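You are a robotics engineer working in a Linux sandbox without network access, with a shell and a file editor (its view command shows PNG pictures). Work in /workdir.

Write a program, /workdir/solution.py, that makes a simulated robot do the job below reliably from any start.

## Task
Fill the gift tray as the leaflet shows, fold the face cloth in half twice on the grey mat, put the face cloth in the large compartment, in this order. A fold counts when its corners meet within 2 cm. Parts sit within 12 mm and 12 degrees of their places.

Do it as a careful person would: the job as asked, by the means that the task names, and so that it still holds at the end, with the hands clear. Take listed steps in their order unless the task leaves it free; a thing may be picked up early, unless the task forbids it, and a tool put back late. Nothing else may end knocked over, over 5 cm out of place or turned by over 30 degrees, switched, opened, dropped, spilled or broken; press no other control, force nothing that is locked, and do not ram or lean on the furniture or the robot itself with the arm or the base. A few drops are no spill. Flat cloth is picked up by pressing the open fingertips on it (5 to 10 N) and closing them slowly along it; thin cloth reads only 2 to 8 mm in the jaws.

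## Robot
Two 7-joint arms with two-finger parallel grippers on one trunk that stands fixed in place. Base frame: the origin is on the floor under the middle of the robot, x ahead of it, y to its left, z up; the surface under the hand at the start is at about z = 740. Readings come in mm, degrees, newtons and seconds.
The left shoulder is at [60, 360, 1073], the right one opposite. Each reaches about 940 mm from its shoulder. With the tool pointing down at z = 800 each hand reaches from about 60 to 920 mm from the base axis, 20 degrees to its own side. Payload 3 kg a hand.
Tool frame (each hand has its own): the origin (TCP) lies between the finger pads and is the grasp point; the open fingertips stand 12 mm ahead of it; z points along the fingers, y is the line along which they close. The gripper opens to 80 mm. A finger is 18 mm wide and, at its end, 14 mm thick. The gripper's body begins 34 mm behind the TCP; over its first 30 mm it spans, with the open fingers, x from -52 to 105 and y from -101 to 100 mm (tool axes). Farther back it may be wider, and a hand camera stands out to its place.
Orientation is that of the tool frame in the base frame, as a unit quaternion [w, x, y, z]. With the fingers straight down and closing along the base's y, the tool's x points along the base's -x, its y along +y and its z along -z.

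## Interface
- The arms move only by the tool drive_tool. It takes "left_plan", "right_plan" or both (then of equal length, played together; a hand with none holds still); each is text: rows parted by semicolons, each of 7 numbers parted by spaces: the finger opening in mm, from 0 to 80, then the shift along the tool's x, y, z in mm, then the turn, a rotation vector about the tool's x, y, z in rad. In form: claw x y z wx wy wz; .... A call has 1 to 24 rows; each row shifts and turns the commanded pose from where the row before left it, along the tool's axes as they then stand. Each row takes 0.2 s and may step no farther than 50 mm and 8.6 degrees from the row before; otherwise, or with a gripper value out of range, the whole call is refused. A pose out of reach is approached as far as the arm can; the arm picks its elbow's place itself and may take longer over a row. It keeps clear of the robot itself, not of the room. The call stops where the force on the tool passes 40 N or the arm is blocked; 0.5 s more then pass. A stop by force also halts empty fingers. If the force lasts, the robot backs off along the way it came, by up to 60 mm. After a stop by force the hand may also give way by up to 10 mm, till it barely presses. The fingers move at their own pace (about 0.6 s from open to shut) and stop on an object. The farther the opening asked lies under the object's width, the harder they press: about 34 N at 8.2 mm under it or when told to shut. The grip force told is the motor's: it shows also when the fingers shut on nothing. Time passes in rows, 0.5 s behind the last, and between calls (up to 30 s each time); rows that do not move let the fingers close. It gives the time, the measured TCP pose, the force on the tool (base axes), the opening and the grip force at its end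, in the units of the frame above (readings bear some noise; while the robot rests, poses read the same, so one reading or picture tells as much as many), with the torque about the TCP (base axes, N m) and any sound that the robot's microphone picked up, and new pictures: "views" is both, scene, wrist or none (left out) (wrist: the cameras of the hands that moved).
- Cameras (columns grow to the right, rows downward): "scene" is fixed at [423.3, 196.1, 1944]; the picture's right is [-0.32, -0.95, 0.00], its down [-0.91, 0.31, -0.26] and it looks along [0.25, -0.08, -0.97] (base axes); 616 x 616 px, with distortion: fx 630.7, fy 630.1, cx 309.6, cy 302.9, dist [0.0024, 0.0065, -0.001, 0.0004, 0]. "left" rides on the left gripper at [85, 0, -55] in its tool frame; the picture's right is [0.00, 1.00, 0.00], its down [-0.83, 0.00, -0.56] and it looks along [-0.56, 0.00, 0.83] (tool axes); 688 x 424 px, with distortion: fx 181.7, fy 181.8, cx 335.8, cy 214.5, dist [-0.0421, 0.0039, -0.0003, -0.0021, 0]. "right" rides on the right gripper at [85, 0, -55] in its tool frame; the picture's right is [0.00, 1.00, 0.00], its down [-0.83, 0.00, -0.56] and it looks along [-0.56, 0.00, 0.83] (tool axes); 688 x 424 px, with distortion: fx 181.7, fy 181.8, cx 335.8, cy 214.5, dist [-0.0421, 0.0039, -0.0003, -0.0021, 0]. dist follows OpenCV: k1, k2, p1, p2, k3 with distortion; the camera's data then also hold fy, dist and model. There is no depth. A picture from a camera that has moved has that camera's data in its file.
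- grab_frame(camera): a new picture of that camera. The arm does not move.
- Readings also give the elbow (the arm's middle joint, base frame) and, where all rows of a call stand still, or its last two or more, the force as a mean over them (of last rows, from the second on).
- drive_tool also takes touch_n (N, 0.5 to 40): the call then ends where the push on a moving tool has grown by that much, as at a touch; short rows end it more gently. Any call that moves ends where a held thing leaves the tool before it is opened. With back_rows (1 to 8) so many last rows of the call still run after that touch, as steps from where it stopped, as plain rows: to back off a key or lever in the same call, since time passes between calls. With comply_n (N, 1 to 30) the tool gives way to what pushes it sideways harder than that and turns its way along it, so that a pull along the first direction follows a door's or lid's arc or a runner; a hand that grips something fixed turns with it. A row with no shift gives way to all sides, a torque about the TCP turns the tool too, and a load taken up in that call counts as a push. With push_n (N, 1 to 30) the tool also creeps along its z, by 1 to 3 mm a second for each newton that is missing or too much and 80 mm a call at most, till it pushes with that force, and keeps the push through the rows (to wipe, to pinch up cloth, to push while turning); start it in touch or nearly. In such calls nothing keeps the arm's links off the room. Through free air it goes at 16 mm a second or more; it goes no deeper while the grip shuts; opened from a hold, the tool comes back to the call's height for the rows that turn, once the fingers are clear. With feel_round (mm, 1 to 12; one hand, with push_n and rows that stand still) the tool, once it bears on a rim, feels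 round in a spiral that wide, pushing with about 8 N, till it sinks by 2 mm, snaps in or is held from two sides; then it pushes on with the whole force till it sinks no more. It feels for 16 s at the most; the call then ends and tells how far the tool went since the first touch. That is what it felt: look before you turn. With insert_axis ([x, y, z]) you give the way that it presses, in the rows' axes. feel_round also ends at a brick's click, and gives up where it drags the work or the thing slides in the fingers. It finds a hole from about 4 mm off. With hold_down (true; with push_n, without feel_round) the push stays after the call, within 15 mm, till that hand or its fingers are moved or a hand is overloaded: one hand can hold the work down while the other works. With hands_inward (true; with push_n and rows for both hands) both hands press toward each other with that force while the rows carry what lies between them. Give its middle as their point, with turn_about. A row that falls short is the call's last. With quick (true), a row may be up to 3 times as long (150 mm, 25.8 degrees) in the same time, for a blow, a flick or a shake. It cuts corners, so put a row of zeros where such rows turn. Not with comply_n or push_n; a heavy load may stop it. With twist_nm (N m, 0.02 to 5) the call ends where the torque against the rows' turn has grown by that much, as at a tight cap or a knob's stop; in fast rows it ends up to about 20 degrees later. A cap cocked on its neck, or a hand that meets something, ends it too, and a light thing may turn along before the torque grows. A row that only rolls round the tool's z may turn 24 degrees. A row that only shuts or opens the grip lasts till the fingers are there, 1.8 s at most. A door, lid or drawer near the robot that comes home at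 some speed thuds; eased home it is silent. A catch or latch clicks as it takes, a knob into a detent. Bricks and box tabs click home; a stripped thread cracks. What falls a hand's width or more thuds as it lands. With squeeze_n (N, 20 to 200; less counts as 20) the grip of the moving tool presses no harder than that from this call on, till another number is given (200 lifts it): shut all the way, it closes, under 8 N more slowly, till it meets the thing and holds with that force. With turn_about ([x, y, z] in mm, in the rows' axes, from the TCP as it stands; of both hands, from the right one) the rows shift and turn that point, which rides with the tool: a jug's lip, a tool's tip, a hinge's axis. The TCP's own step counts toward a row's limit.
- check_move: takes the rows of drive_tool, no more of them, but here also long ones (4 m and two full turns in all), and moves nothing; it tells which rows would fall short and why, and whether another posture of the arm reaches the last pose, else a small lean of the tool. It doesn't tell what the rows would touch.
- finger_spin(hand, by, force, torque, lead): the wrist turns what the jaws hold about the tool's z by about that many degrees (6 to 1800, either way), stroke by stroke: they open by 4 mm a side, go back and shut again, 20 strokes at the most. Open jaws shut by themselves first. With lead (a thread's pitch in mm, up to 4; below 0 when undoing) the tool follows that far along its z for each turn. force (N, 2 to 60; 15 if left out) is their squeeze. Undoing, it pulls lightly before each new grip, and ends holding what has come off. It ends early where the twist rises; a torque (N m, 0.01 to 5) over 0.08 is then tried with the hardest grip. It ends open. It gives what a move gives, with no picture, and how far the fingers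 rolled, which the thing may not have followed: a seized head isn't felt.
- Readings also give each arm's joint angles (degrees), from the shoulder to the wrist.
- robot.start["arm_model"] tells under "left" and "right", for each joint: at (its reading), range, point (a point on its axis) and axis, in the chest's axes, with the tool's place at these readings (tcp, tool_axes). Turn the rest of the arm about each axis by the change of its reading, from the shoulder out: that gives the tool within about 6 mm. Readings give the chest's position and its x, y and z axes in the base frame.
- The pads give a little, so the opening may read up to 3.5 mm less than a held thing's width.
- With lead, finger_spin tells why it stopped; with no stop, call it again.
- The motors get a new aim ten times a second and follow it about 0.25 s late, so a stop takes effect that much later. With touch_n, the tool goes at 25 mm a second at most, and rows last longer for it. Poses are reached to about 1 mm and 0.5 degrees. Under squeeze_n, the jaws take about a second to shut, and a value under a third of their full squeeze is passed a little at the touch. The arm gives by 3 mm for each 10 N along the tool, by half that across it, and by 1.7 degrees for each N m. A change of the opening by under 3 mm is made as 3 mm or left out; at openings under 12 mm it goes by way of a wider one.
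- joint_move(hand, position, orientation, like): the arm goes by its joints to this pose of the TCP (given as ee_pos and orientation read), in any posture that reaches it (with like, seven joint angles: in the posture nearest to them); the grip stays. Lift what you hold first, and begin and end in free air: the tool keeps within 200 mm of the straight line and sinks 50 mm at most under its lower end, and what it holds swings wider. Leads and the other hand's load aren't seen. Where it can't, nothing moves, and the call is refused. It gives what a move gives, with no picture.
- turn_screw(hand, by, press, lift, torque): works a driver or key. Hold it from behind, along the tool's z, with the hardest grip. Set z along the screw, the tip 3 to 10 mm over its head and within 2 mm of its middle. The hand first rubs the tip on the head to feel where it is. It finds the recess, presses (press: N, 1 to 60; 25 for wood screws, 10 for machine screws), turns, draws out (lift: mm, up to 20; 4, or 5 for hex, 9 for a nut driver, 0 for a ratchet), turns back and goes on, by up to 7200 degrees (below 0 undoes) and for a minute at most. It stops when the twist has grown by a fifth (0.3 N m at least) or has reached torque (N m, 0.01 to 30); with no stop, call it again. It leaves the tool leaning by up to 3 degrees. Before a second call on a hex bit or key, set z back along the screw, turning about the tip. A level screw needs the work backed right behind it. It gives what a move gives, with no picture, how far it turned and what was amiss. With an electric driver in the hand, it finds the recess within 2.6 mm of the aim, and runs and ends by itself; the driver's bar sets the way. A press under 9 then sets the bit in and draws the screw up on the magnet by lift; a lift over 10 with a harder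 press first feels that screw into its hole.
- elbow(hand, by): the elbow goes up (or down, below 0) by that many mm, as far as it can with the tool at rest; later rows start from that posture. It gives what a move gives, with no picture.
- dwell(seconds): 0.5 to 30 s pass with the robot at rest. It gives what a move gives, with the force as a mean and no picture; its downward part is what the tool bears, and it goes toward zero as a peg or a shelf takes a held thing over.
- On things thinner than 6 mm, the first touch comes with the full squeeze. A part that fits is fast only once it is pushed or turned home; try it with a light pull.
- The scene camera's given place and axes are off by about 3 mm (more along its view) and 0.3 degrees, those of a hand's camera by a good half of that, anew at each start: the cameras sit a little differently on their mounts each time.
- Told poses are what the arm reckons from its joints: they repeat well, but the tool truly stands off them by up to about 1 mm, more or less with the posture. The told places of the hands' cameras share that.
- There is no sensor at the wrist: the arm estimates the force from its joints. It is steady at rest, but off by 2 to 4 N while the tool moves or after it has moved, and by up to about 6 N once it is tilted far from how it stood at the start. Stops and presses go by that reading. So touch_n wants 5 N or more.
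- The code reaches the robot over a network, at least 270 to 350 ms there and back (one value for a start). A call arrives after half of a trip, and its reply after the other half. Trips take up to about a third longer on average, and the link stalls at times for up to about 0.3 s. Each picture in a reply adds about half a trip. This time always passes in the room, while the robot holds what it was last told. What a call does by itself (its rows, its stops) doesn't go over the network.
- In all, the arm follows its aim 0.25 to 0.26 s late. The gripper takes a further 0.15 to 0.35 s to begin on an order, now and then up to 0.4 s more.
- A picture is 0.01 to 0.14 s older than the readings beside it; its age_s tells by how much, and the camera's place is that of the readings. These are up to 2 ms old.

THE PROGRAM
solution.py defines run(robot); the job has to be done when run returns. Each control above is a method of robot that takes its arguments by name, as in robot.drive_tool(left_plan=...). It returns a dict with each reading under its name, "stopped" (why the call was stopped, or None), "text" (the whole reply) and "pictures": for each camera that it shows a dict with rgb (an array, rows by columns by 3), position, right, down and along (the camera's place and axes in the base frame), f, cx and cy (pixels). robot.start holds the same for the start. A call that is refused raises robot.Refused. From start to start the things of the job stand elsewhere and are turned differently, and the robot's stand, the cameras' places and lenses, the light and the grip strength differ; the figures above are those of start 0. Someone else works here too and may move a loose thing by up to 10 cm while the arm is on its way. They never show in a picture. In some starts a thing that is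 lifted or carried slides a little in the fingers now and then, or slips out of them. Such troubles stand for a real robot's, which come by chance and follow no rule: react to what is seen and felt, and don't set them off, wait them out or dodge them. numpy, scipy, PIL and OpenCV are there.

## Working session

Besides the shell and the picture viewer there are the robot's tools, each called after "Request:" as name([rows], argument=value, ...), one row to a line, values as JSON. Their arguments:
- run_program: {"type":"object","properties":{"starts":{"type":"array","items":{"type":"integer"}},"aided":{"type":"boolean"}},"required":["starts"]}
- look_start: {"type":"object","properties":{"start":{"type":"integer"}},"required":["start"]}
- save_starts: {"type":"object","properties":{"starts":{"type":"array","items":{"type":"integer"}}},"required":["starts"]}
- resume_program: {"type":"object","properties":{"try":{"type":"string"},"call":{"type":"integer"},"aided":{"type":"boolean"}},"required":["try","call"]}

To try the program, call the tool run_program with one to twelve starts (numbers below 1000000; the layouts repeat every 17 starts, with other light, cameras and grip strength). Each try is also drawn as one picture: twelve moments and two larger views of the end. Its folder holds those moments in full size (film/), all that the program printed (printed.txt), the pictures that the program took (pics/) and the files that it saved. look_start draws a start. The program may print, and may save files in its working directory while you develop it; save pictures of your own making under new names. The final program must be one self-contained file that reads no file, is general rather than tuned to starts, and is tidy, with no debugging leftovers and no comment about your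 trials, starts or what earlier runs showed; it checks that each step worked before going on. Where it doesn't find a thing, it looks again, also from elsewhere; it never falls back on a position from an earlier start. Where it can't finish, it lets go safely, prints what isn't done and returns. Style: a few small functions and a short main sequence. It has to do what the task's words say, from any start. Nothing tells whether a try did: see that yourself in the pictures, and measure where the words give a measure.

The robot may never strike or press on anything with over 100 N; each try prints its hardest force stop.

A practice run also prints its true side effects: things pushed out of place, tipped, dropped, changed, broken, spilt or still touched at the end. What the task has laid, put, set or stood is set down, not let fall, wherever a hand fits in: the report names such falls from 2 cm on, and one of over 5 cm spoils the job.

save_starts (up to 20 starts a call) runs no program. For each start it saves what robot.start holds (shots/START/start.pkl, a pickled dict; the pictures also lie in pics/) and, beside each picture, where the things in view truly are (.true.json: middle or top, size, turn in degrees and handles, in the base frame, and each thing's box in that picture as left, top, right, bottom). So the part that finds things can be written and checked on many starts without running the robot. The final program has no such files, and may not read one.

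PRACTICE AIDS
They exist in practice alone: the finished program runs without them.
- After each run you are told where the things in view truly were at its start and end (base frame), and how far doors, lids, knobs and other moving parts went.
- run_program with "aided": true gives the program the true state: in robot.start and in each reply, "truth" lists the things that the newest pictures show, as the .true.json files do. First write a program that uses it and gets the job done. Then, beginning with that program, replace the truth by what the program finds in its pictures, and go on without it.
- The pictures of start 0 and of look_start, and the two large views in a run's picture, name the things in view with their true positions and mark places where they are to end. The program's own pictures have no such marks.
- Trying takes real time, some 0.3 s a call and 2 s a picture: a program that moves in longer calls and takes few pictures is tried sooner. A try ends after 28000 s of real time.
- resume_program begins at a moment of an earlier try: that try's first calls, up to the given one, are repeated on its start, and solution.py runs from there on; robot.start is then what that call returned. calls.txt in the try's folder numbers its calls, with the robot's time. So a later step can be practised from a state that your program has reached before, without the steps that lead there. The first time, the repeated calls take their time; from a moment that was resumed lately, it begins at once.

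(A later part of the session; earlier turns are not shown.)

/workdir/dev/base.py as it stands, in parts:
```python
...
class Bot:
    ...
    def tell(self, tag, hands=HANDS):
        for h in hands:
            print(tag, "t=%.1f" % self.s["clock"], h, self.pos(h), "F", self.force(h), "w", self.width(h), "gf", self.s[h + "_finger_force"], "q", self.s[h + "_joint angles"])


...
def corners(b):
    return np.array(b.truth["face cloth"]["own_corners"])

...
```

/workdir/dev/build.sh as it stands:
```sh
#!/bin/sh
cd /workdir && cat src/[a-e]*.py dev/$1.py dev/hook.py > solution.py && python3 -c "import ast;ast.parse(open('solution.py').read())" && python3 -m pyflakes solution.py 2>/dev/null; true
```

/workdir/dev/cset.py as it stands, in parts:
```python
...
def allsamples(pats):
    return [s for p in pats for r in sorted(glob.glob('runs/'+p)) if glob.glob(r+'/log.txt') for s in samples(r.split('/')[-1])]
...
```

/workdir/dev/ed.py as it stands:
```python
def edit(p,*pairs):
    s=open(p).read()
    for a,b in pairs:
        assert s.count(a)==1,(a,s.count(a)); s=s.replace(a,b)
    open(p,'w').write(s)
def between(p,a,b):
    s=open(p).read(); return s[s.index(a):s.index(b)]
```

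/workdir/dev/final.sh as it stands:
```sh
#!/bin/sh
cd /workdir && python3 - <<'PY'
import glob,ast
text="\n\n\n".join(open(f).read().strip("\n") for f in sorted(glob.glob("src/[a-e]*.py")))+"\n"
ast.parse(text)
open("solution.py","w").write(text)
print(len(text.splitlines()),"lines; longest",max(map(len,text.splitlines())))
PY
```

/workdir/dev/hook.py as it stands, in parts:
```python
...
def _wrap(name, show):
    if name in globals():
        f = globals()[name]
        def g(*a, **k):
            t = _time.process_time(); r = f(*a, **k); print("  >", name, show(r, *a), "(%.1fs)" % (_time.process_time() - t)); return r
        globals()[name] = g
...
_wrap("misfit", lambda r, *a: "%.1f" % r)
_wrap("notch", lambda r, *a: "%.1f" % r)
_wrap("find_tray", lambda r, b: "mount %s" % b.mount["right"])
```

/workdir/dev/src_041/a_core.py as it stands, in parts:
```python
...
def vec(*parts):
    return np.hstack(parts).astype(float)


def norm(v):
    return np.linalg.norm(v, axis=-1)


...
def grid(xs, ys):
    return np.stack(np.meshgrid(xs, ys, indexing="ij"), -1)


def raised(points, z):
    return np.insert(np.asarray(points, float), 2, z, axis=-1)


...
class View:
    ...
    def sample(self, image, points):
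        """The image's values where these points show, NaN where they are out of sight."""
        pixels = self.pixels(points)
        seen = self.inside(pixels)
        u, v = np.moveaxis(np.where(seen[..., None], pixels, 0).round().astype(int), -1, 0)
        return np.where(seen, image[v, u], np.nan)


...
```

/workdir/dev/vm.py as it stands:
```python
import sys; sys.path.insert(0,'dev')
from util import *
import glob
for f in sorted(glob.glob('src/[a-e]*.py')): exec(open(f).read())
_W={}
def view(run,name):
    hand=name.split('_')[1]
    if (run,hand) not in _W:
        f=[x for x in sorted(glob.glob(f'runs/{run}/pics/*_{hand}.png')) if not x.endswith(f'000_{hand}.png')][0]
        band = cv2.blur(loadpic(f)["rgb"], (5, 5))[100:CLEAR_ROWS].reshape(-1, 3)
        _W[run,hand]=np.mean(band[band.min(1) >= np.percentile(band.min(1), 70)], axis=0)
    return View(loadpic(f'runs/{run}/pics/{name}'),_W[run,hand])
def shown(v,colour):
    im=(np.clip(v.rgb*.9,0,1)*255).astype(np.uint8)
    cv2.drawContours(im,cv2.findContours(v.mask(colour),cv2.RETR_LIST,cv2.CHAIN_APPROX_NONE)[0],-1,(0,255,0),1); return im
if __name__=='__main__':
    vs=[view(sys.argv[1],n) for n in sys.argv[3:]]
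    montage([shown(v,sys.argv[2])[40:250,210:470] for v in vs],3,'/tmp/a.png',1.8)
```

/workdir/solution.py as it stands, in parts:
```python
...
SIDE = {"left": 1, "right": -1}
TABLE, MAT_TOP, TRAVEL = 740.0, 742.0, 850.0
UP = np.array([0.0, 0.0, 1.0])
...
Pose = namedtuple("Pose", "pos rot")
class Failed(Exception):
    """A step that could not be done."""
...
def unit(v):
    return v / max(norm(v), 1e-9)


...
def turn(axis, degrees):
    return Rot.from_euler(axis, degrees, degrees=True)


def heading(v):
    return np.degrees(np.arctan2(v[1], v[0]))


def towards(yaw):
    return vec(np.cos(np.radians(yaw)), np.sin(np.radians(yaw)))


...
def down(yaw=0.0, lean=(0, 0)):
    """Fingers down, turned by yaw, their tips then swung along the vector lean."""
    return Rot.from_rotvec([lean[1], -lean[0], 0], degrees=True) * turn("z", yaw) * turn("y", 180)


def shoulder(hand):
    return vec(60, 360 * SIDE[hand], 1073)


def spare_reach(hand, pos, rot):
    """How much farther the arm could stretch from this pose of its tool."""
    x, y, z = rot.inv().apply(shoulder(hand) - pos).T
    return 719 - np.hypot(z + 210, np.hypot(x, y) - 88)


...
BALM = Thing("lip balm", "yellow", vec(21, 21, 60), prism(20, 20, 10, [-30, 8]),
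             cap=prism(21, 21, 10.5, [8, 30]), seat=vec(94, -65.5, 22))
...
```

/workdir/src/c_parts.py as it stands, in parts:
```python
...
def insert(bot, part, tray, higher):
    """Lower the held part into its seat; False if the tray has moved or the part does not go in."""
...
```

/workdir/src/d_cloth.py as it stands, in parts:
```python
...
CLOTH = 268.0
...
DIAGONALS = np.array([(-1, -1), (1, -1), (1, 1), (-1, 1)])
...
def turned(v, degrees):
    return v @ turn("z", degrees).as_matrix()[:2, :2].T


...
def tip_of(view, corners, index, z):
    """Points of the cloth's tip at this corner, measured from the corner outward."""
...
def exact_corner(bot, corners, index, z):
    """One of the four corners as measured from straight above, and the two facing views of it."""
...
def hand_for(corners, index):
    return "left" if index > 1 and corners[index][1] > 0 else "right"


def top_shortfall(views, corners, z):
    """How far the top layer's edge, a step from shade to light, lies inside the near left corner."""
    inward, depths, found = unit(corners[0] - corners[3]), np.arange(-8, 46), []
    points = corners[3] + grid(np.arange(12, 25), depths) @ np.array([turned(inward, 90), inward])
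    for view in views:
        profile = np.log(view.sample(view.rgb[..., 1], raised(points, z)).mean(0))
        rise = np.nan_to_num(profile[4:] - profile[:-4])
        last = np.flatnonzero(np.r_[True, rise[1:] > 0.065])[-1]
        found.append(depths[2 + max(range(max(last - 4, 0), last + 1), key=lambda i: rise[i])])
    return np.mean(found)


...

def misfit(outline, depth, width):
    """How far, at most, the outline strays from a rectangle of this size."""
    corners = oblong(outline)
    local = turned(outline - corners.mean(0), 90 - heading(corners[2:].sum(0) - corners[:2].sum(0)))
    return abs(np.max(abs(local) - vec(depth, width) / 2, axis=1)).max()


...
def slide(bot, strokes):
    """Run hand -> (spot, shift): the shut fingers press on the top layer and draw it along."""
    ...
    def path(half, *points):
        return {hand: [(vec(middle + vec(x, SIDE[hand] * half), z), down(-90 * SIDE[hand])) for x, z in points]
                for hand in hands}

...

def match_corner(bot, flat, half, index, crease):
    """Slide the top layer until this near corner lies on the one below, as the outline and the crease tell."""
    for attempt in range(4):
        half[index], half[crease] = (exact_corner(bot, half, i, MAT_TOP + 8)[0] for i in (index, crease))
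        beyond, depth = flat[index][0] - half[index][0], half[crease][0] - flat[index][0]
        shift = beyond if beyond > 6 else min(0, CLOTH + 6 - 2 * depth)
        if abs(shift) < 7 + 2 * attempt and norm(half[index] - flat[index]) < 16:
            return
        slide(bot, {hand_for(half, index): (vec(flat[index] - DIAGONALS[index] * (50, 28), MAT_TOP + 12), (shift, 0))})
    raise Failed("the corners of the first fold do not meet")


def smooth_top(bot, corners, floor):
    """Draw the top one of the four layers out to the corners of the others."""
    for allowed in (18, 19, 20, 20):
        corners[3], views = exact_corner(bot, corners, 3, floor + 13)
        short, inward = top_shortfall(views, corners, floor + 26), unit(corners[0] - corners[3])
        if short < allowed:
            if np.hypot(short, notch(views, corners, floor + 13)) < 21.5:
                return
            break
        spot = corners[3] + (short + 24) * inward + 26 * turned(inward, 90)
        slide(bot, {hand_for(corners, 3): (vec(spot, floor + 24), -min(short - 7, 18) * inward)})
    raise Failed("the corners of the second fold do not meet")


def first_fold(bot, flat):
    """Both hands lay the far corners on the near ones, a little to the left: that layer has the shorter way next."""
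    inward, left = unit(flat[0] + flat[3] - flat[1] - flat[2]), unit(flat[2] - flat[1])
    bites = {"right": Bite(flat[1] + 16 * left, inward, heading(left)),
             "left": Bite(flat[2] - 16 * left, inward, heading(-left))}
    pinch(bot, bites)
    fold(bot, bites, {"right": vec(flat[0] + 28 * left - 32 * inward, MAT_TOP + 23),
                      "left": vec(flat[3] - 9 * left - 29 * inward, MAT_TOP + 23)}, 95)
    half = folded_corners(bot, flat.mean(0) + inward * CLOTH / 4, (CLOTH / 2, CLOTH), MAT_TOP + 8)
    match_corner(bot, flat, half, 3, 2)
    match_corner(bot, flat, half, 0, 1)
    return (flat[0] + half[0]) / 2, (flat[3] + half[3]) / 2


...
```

View /tmp/a.png

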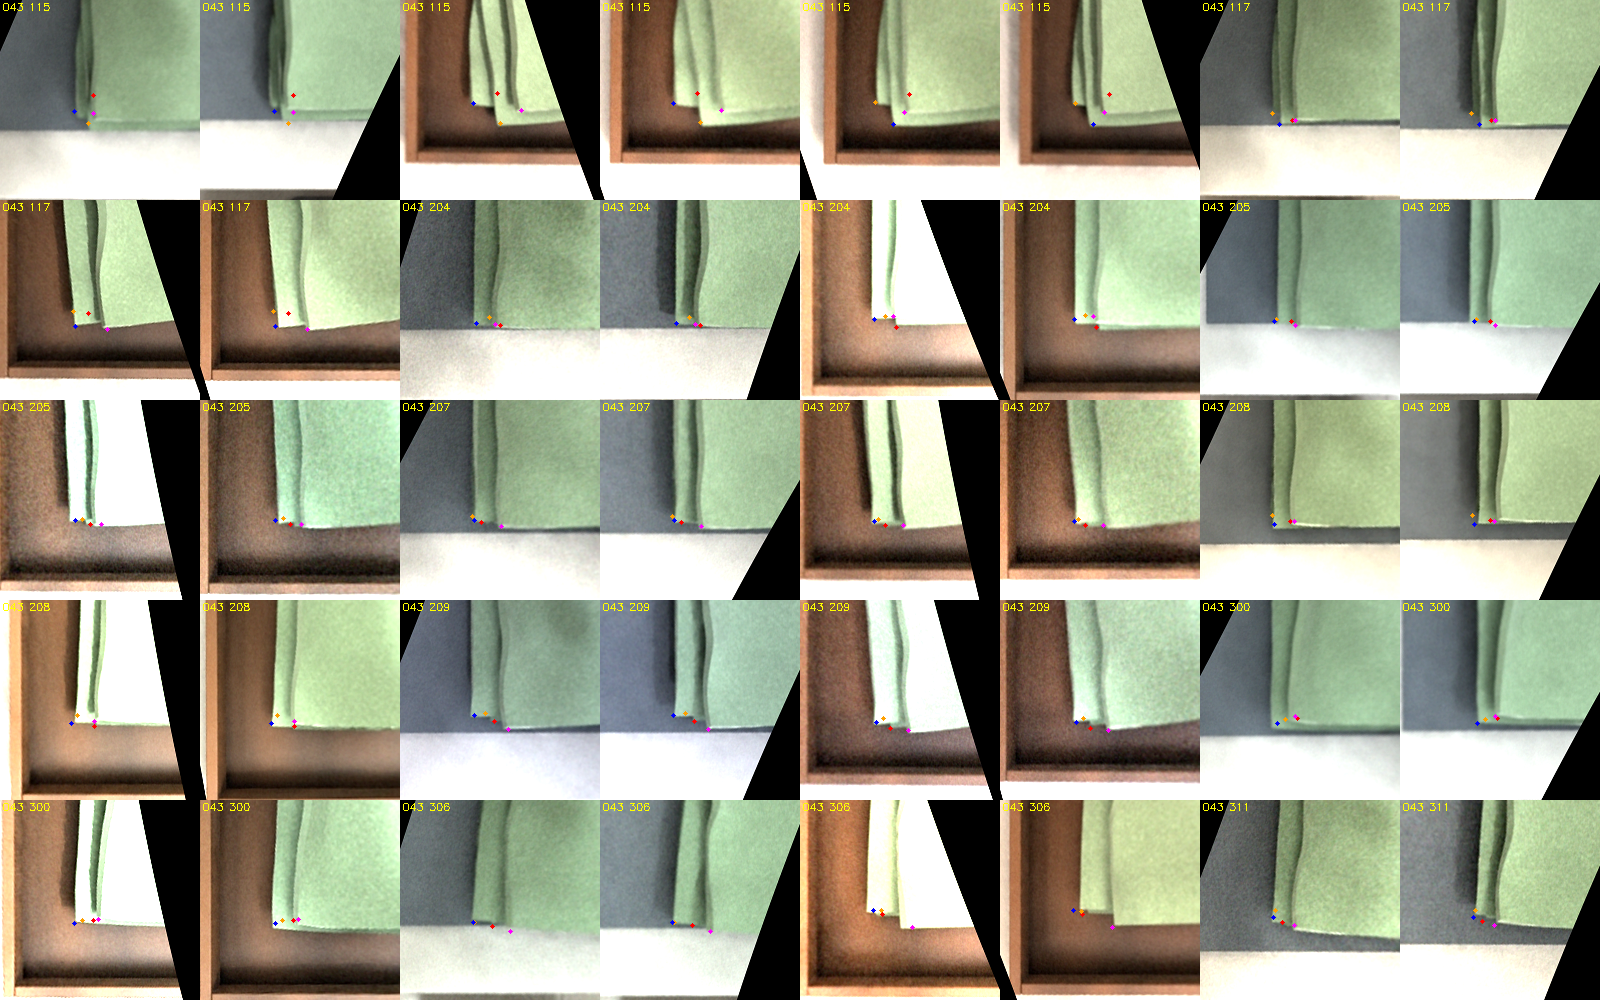

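```bash
cd /workdir && for f in runs/03[4-9]*/log.txt runs/04*/log.txt; do grep -h "^G " $f | awk -v n=$(basename $(dirname $f)) '{ if ($2=="slide" && prev ~ /short/) print n, prev, " => ", $3, $4, $5, $6, $7; prev=$2" "$3" "$4 }'; done | cut -c1-150
```

```text
034_start115 short19 22 [[3,-2],[5,5],[-10,-12]]  =>  21 [[4,1],[7,12],[-9,-3]] by [-0. 12.]
040_start111 short20 18 [[3,2],[4,8],[0,-10]]  =>  15 [[3,8],[4,15],[0,0]] by [-1. 12.]
040_start204 short26 26 [[2,-3],[4,10],[-2,-16]]  =>  21 [[3,4],[5,18],[-4,-2]] by [-0. 18.]
040_start204 short20 21 [[3,4],[5,18],[-4,-2]]  =>  25 [[4,11],[7,25],[-3,8]] by [ 0.
040_start204 short19 18 [[-4,0],[2,7],[-5,-10]]  =>  17 [[-3,3],[3,13],[-5,-2]] by [-0. 12.]
042_start117 short28 20 [[5,2],[4,0],[8,-18]]  =>  17 [[8,15],[7,15],[6,0]] by [[-1, 18]]
042_start117 short22 23 [[2,10],[-2,13],[-9,-9]]  =>  18 [[3,11],[-1,18],[-10,2]] by [[-2, 15]]
042_start311 short30 37 [[4,4],[9,2],[-15,-27]]  =>  34 [[6,12],[11,12],[-14,-12]] by [[0, 18]]
042_start311 short25 34 [[6,12],[11,12],[-14,-12]]  =>  31 [[7,18],[12,20],[-14,3]] by [[-2, 18]]
042_start311 short16 31 [[7,18],[12,20],[-14,3]]  =>  267 [[5,257],[5,267]] by [[2, -10],
043_start115 short22 22 [[-6,13],[-16,-1],[-10,-9]]  =>  18 [[-5,18],[-16,9],[-11,4]] by [[-2, 15]]
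```

```bash
cd /workdir && cat > dev/ev_n3.py <<'EOF'
import sys; sys.path.insert(0,'dev')
from cset import *
def short3(views,c,index,z,thr,axis=1):
    d=-DIAGONALS[index]; inward,along=(vec(0,d[1]),vec(d[0],0)) if axis else (vec(d[0],0),vec(0,d[1]))
    depths=np.arange(-8,46); found=[]
    points=c+grid(np.arange(12,25)+(0 if axis else 12),depths)@np.array([along,inward])
    for view in views:
        profile=np.log(view.sample(view.rgb[...,1],raised(points,z)).mean(0))
        rise=np.nan_to_num(profile[4:]-profile[:-4])
        last=np.flatnonzero(np.r_[True,rise[1:]>thr])[-1]
        found.append((int(depths[2+max(range(max(last-4,0),last+1),key=lambda i:rise[i])]),round(float(rise[max(last-4,0):last+1].max()),2)))
    return found
for s in allsamples(sys.argv[2:]):
    if str(s['stage']) not in sys.argv[1] or len(s['true'])<2: continue
    vs=[view(s['run'],n) for n in s['names']]; T=s['true']; floor=742+4*(s['stage']==3)
    rel=(T[1:,:2]-T[0,:2]).astype(int).tolist(); C=np.array([s['c']]*4)
    tips=[tip_of(v,C,s['index'],floor+(20 if s['stage']>1 else 8)) for v in vs]
    nt=np.mean([t[np.argmax(t@(4,1)),0]-t[np.argmax(t@(1,4)),0] for t in tips])
    if s['stage']==1:
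        print(s['run'],s['index'],rel,T[:,2],'y',short3(vs,s['c'],s['index'],756,.1),'x',short3(vs,s['c'],s['index'],756,.1,0),'%.1f'%nt)
    else:
        gap=max(norm(a[:2]-b[:2]) for a in T for b in T); sh=np.mean([a for a,b in short3(vs,s['c'],3,floor+28,.12)])
        print(s['run'],s['stage'],'gap %.1f'%gap,'short %.1f notch %.1f est %.1f'%(sh,nt,np.hypot(sh,nt)))
EOF
python3 dev/ev_n3.py 123 '043*' | sort -k2,2 -s | cut -c1-170; python3 dev/cset.py 1 '043*'
```

```text
043_start115 0 [[-4, 18]] [745. 764.] y [(13, 0.24), (15, 0.26)] x [(10, 0.12), (11, 0.11)] 8.0
043_start117 0 [[-2, 13]] [745. 759.] y [(11, 0.3), (13, 0.27)] x [(14, 0.1), (1, 0.82)] 1.5
043_start204 0 [[1, 12]] [745. 761.] y [(12, 0.3), (14, 0.31)] x [(-1, 0.92), (2, 0.96)] 2.0
043_start205 0 [[-4, 16]] [745. 758.] y [(13, 0.3), (18, 0.28)] x [(1, 0.45), (1, 0.26)] 1.8
043_start207 0 [[1, 12]] [745. 761.] y [(10, 0.23), (12, 0.19)] x [(0, 0.6), (0, 0.56)] 2.5
043_start208 0 [[-4, 12]] [745. 761.] y [(11, 0.28), (10, 0.17)] x [(-1, 0.62), (1, 0.64)] 6.5
043_start209 0 [[1, 12]] [745. 760.] y [(12, 0.13), (11, 0.21)] x [(1, 0.53), (0, 0.62)] 2.5
043_start300 0 [[-4, 12]] [745. 759.] y [(11, 0.28), (11, 0.19)] x [(11, 0.13), (15, 0.12)] 7.8
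043_start306 0 [[-1, 11]] [745. 751.] y [(7, 0.29), (13, 0.38)] x [(4, 0.3), (2, 0.26)] 2.2
043_start311 0 [[4, 10]] [745. 760.] y [(10, 0.26), (12, 0.29)] x [(3, 0.22), (4, 0.22)] 2.8
043_start115 2 gap 15.3 short 7.5 notch 9.0 est 11.7
043_start117 2 gap 11.7 short 10.0 notch 9.0 est 13.5
043_start204 2 gap 13.0 short 11.0 notch 1.8 est 11.1
043_start205 2 gap 10.2 short 10.0 notch 0.8 est 10.0
043_start207 2 gap 13.9 short 12.0 notch 3.0 est 12.4
043_start208 2 gap 10.8 short 10.0 notch 1.8 est 10.2
043_start209 2 gap 17.5 short 14.0 notch 7.5 est 15.9
043_start300 2 gap 11.4 short 9.5 notch 2.8 est 9.9
043_start306 2 gap 17.5 short 16.0 notch 2.0 est 16.1
043_start311 2 gap 12.0 short 10.5 notch 5.5 est 11.9
043_start115 3 [[-10, 8]] [745. 751.] y [(2, 0.84), (-1, 1.19)] x [(-1, 0.67), (5, 0.75)] 4.0
043_start115 3 gap 22.4 short 20.0 notch 13.0 est 23.9
043_start115 3 gap 18.7 short 13.5 notch 13.2 est 18.9
043_start117 3 [[2, 5]] [745. 750.] y [(0, 0.88), (0, 1.23)] x [(2, 0.67), (0, 0.76)] 3.2
043_start117 3 gap 18.4 short 13.0 notch 3.2 est 13.4
043_start204 3 [[2, 5]] [745. 750.] y [(0, 1.04), (0, 1.47)] x [(2, 0.31), (2, 0.39)] 3.8
043_start204 3 gap 12.6 short 10.0 notch 4.8 est 11.1
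043_start205 3 [[0, 4]] [745. 751.] y [(2, 0.83), (-2, 1.0)] x [(2, 0.28), (3, 0.32)] 3.8
043_start205 3 gap 12.2 short 11.0 notch 1.8 est 11.1
043_start207 3 [[3, 5]] [745. 750.] y [(1, 0.82), (1, 1.1)] x [(4, 0.25), (4, 0.29)] 3.8
043_start207 3 gap 13.2 short 13.0 notch 3.5 est 13.5
043_start208 3 [[2, 7]] [745. 750.] y [(0, 0.98), (3, 1.37)] x [(0, 0.54), (2, 0.7)] 2.2
043_start208 3 gap 12.2 short 10.5 notch 1.0 est 10.5
043_start209 3 [[4, 5]] [745. 751.] y [(-1, 0.94), (1, 1.25)] x [(6, 0.18), (7, 0.24)] 5.2
043_start209 3 gap 15.5 short 14.0 notch 1.5 est 14.1
043_start300 3 [[-1, 5]] [746. 759.] y [(-2, 0.69), (2, 0.94)] x [(-2, 0.75), (1, 0.83)] 7.8
043_start300 3 gap 11.2 short 11.0 notch 2.0 est 11.2
043_start306 3 [[0, 6]] [745. 751.] y [(1, 0.88), (1, 1.19)] x [(3, 0.2), (1, 0.24)] 2.5
043_start306 3 gap 19.7 short 16.0 notch 9.5 est 18.6
043_start311 3 [[4, 5]] [745. 750.] y [(0, 1.04), (1, 1.48)] x [(6, 0.16), (9, 0.26)] 8.0
043_start311 3 gap 10.4 short 12.0 notch 4.5 est 12.8
```

View /tmp/a.png

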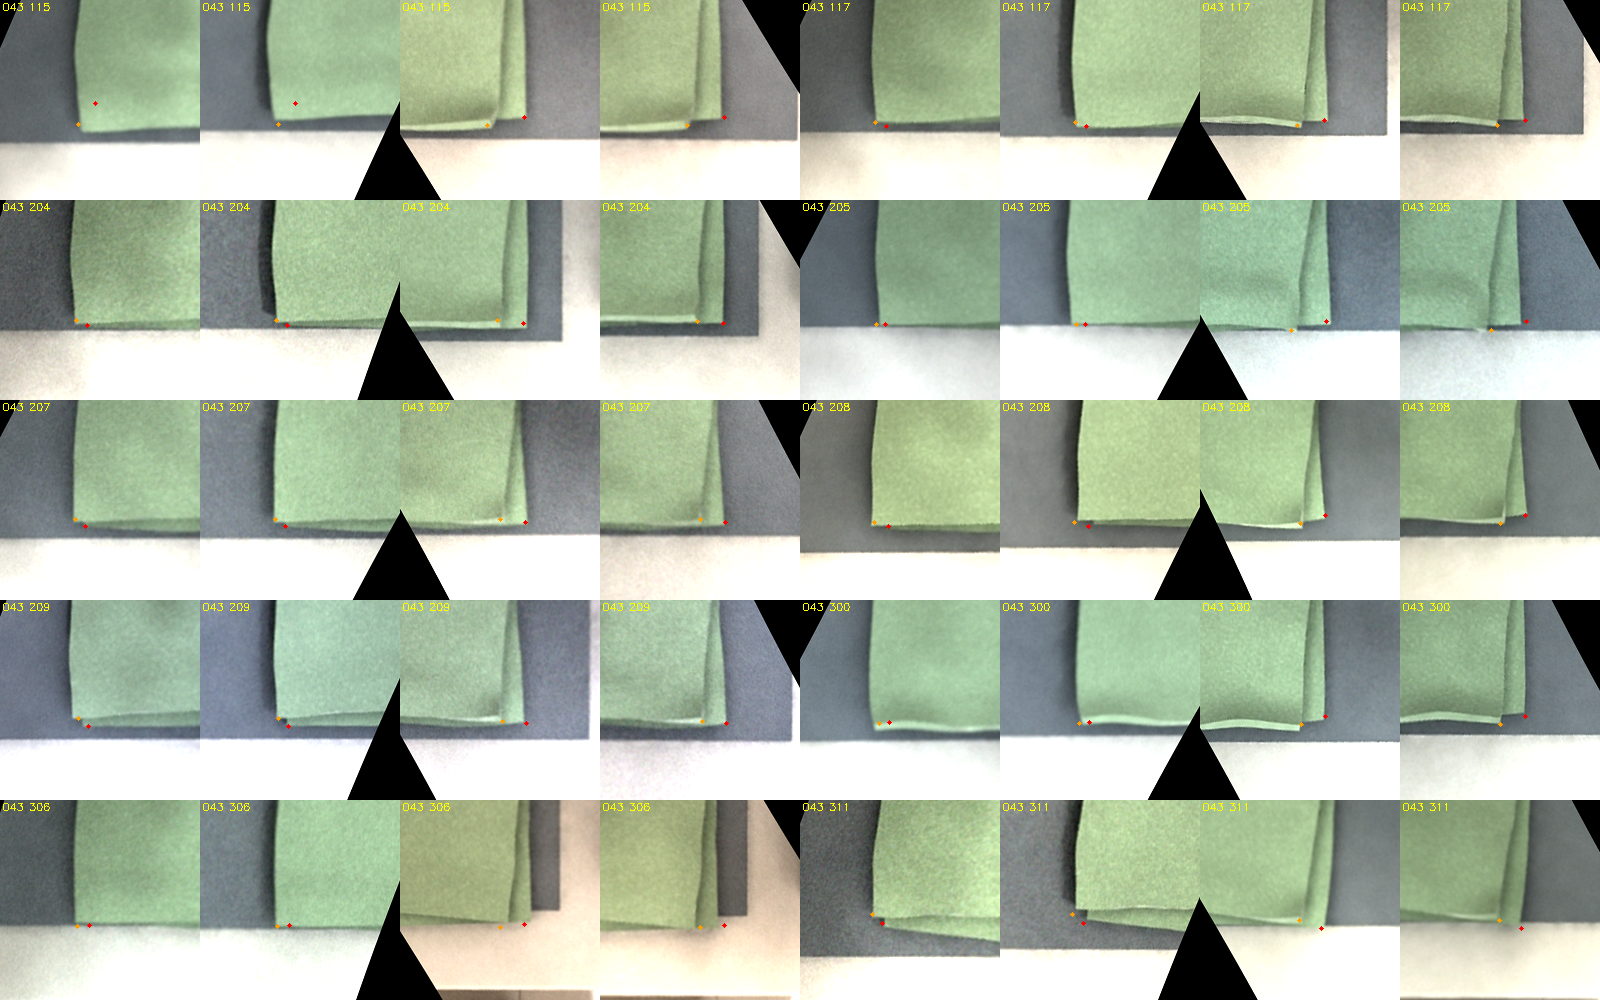

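```bash
cd /workdir && cp -r src dev/src_043 && cat > /tmp/e.py <<'EOF'
import sys; sys.path.insert(0,'dev')
from ed import *
p='src/d_cloth.py'
edit(p,(between(p,'def top_shortfall','def misfit'),'''def top_shortfall(views, corners, index, z):
    """How far the top layer's side edge, a step from shade to light, lies inside this near corner."""
    axes = [unit(corners[other] - corners[index]) for other in (index ^ 1, 3 - index)]
    depths, found = np.arange(-8, 46), []
    points = raised(corners[index] + grid(np.arange(12, 25), depths) @ axes, z)
    for view in views:
        profile = np.log(view.sample(view.rgb[..., 1], points).mean(0))
        rise = np.nan_to_num(profile[4:] - profile[:-4])
        last = np.flatnonzero(np.r_[True, rise[1:] > 0.11])[-1]
        found.append(depths[2 + max(range(max(last - 4, 0), last + 1), key=lambda i: rise[i])])
    return np.mean(found)


def stagger(views, corners, z):
    """How far the layers' corners lie behind one another, told by the step that they make in the outline."""
    tips = [tip_of(view, corners, 3, z) for view in views]
    return np.mean([tip[np.argmax(tip @ (4, 1)), 0] - tip[np.argmax(tip @ (1, 4)), 0] for tip in tips])


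'''),
(between(p,'def match_corner','def first_fold'),'''def match_corner(bot, flat, half, index, crease):
    """Slide the top layer until this near corner lies on the one below, as the edges and the crease tell."""
    for attempt in range(4):
        half[index], views = exact_corner(bot, half, index, MAT_TOP + 8)
        half[crease], _ = exact_corner(bot, half, crease, MAT_TOP + 8)
        beyond, depth = flat[index][0] - half[index][0], half[crease][0] - flat[index][0]
        ahead = beyond if beyond > 6 else min(0, CLOTH + 6 - 2 * depth)
        short = top_shortfall(views, half, index, MAT_TOP + 14)
        if abs(ahead) < 7 + 2 * attempt and max(np.hypot(ahead, short) - 1, norm(half[index] - flat[index])) < 16:
            return
        spot = vec(flat[index] - DIAGONALS[index] * (50, max(28, short + 16)), MAT_TOP + 12)
        slide(bot, {hand_for(half, index): (spot, (ahead, DIAGONALS[index][1] * max(0, short - 11)))})
    raise Failed("the corners of the first fold do not meet")


def smooth_top(bot, corners, floor):
    """Check that the four layers' corners meet; a top layer that falls short is drawn out once."""
    for drawn in (False, True):
        corners[3], views = exact_corner(bot, corners, 3, floor + 13)
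        short, inward = top_shortfall(views, corners, 3, floor + 28), unit(corners[0] - corners[3])
        if np.hypot(short, stagger(views, corners, floor + 20)) < 18.3:
            return
        if drawn or not 14 < short < 25:
            raise Failed("the corners of the second fold do not meet")
        spot = corners[3] + (short + 24) * inward + 26 * turned(inward, 90)
        slide(bot, {hand_for(corners, 3): (vec(spot, floor + 24), (5 - short) * inward)})


'''))
edit('dev/hook.py',('_wrap("notch"','_wrap("stagger"'))
EOF
python3 /tmp/e.py && sh dev/final.sh && python3 -m pyflakes solution.py; awk 'length>120{print FILENAME": "FNR": "length}' solution.py; cp solution.py dev/final_044.py
```

```text
1157 lines; longest 122
solution.py: 515: 121
solution.py: 530: 122
solution.py: 531: 121
solution.py: 878: 121
solution.py: 1121: 122
python3.13: No module named pyflakes
```

```bash
cd /workdir && sed -n '515p;530,531p;878p;1121p' solution.py; ls runs/041_start301; cat runs/041_start301/printed.txt | cut -c1-250; grep -n -i "force\|stopped" runs/041_start301/calls.txt | cut -c1-200 | head; head -5 runs/041_start301/calls.txt | cut -c1-200
```

```text
        grip = Pose(pose.pos + along * shift + UP * (0 if standing else 6), down(yaw + skew, towards(yaw + skew) * lean))
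    swings = [(abs(yaw) / 30, turn("z", yaw) * swing) for yaw in (0, 60, -60, 120, -120, 180) if abs(closing @ top) < 0.5]
    for cost, swing in swings + [(18 if part is BALM else 30, turn("z", heading(shoulder(hand) - spot) - heading(top)))]:
    above = {hand: vec(edge + inward * (depth - opening / 2), MAT_TOP + 45) for hand, (edge, inward, _) in bites.items()}
    spare = min(spare_reach(hand, vec(middle + vec(1, side) * CLOTH / 2, MAT_TOP), down()) for hand, side in SIDE.items())
calls.txt
film
film.png
pics
printed.txt
solution.py
Looking again: the soap dish is not in the fingers
Done.
1 1.9 s drive_tool
2 3.1 s joint_move
3 5.1 s drive_tool
4 5.4 s grab_frame
5 7.7 s drive_tool
```

```bash
cd /workdir && cat > /tmp/e.py <<'EOF'
import sys; sys.path.insert(0,'dev')
from ed import *
edit('src/c_parts.py',
('''        grip = Pose(pose.pos + along * shift + UP * (0 if standing else 6), down(yaw + skew, towards(yaw + skew) * lean))
''','''        rot = down(yaw + skew, towards(yaw + skew) * lean)
        grip = Pose(pose.pos + along * shift + UP * (0 if standing else 6), rot)
'''),
('''    swings = [(abs(yaw) / 30, turn("z", yaw) * swing) for yaw in (0, 60, -60, 120, -120, 180) if abs(closing @ top) < 0.5]
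    for cost, swing in swings + [(18 if part is BALM else 30, turn("z", heading(shoulder(hand) - spot) - heading(top)))]:
''','''    yaws = (0, 60, -60, 120, -120, 180) if abs(closing @ top) < 0.5 else ()
    lying = 18 if part is BALM else 30, turn("z", heading(shoulder(hand) - spot) - heading(top))
    for cost, swing in [(abs(yaw) / 30, turn("z", yaw) * swing) for yaw in yaws] + [lying]:
'''))
edit('src/d_cloth.py',
('''    above = {hand: vec(edge + inward * (depth - opening / 2), MAT_TOP + 45) for hand, (edge, inward, _) in bites.items()}
''','''    above = {hand: vec(bite.edge + bite.inward * (depth - opening / 2), MAT_TOP + 45) for hand, bite in bites.items()}
'''))
edit('src/e_main.py',
('''    spare = min(spare_reach(hand, vec(middle + vec(1, side) * CLOTH / 2, MAT_TOP), down()) for hand, side in SIDE.items())
''','''    spare = min(spare_reach(hand, vec(middle + vec(1, SIDE[hand]) * CLOTH / 2, MAT_TOP), down()) for hand in SIDE)
'''))
EOF
python3 /tmp/e.py && sh dev/final.sh && cat > dev/unused.py <<'EOF'
import ast,re,collections,builtins
s=open('solution.py').read(); t=ast.parse(s)
loads=collections.Counter(n.id for n in ast.walk(t) if isinstance(n,ast.Name) and isinstance(n.ctx,ast.Load))
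attrs=collections.Counter(n.attr for n in ast.walk(t) if isinstance(n,ast.Attribute))
defined=set()
for n in ast.walk(t):
    if isinstance(n,(ast.FunctionDef,ast.ClassDef)):
        defined.add(n.name)
        if not loads[n.name] and not attrs[n.name] and n.name not in('run','__init__'): print('unused def',n.name)
    if isinstance(n,ast.alias):
        defined.add(n.asname or n.name)
        if not loads[n.asname or n.name]: print('unused import',n.name)
    if isinstance(n,ast.Name) and isinstance(n.ctx,ast.Store): defined.add(n.id)
    if isinstance(n,ast.arg): defined.add(n.arg)
    if isinstance(n,ast.ExceptHandler) and n.name: defined.add(n.name)
    if isinstance(n,ast.FunctionDef):
        l={m.id for m in ast.walk(n) if isinstance(m,ast.Name) and isinstance(m.ctx,ast.Load)}
        for m in ast.walk(n):
            v=m.id if isinstance(m,ast.Name) and isinstance(m.ctx,ast.Store) else m.arg if isinstance(m,ast.arg) else None
            if v and v not in l and v not in('_','self'): print('unused local',n.name,v)
for n in t.body:
    if isinstance(n,ast.Assign):
        for m in ast.walk(n):
            if isinstance(m,ast.Name) and isinstance(m.ctx,ast.Store) and not loads[m.id]: print('unused global',m.id)
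print('undefined',[k for k in loads if k not in defined and not hasattr(builtins,k)])
EOF
python3 dev/unused.py; sh dev/build.sh m_all
```

```text
1159 lines; longest 120
undefined []
```

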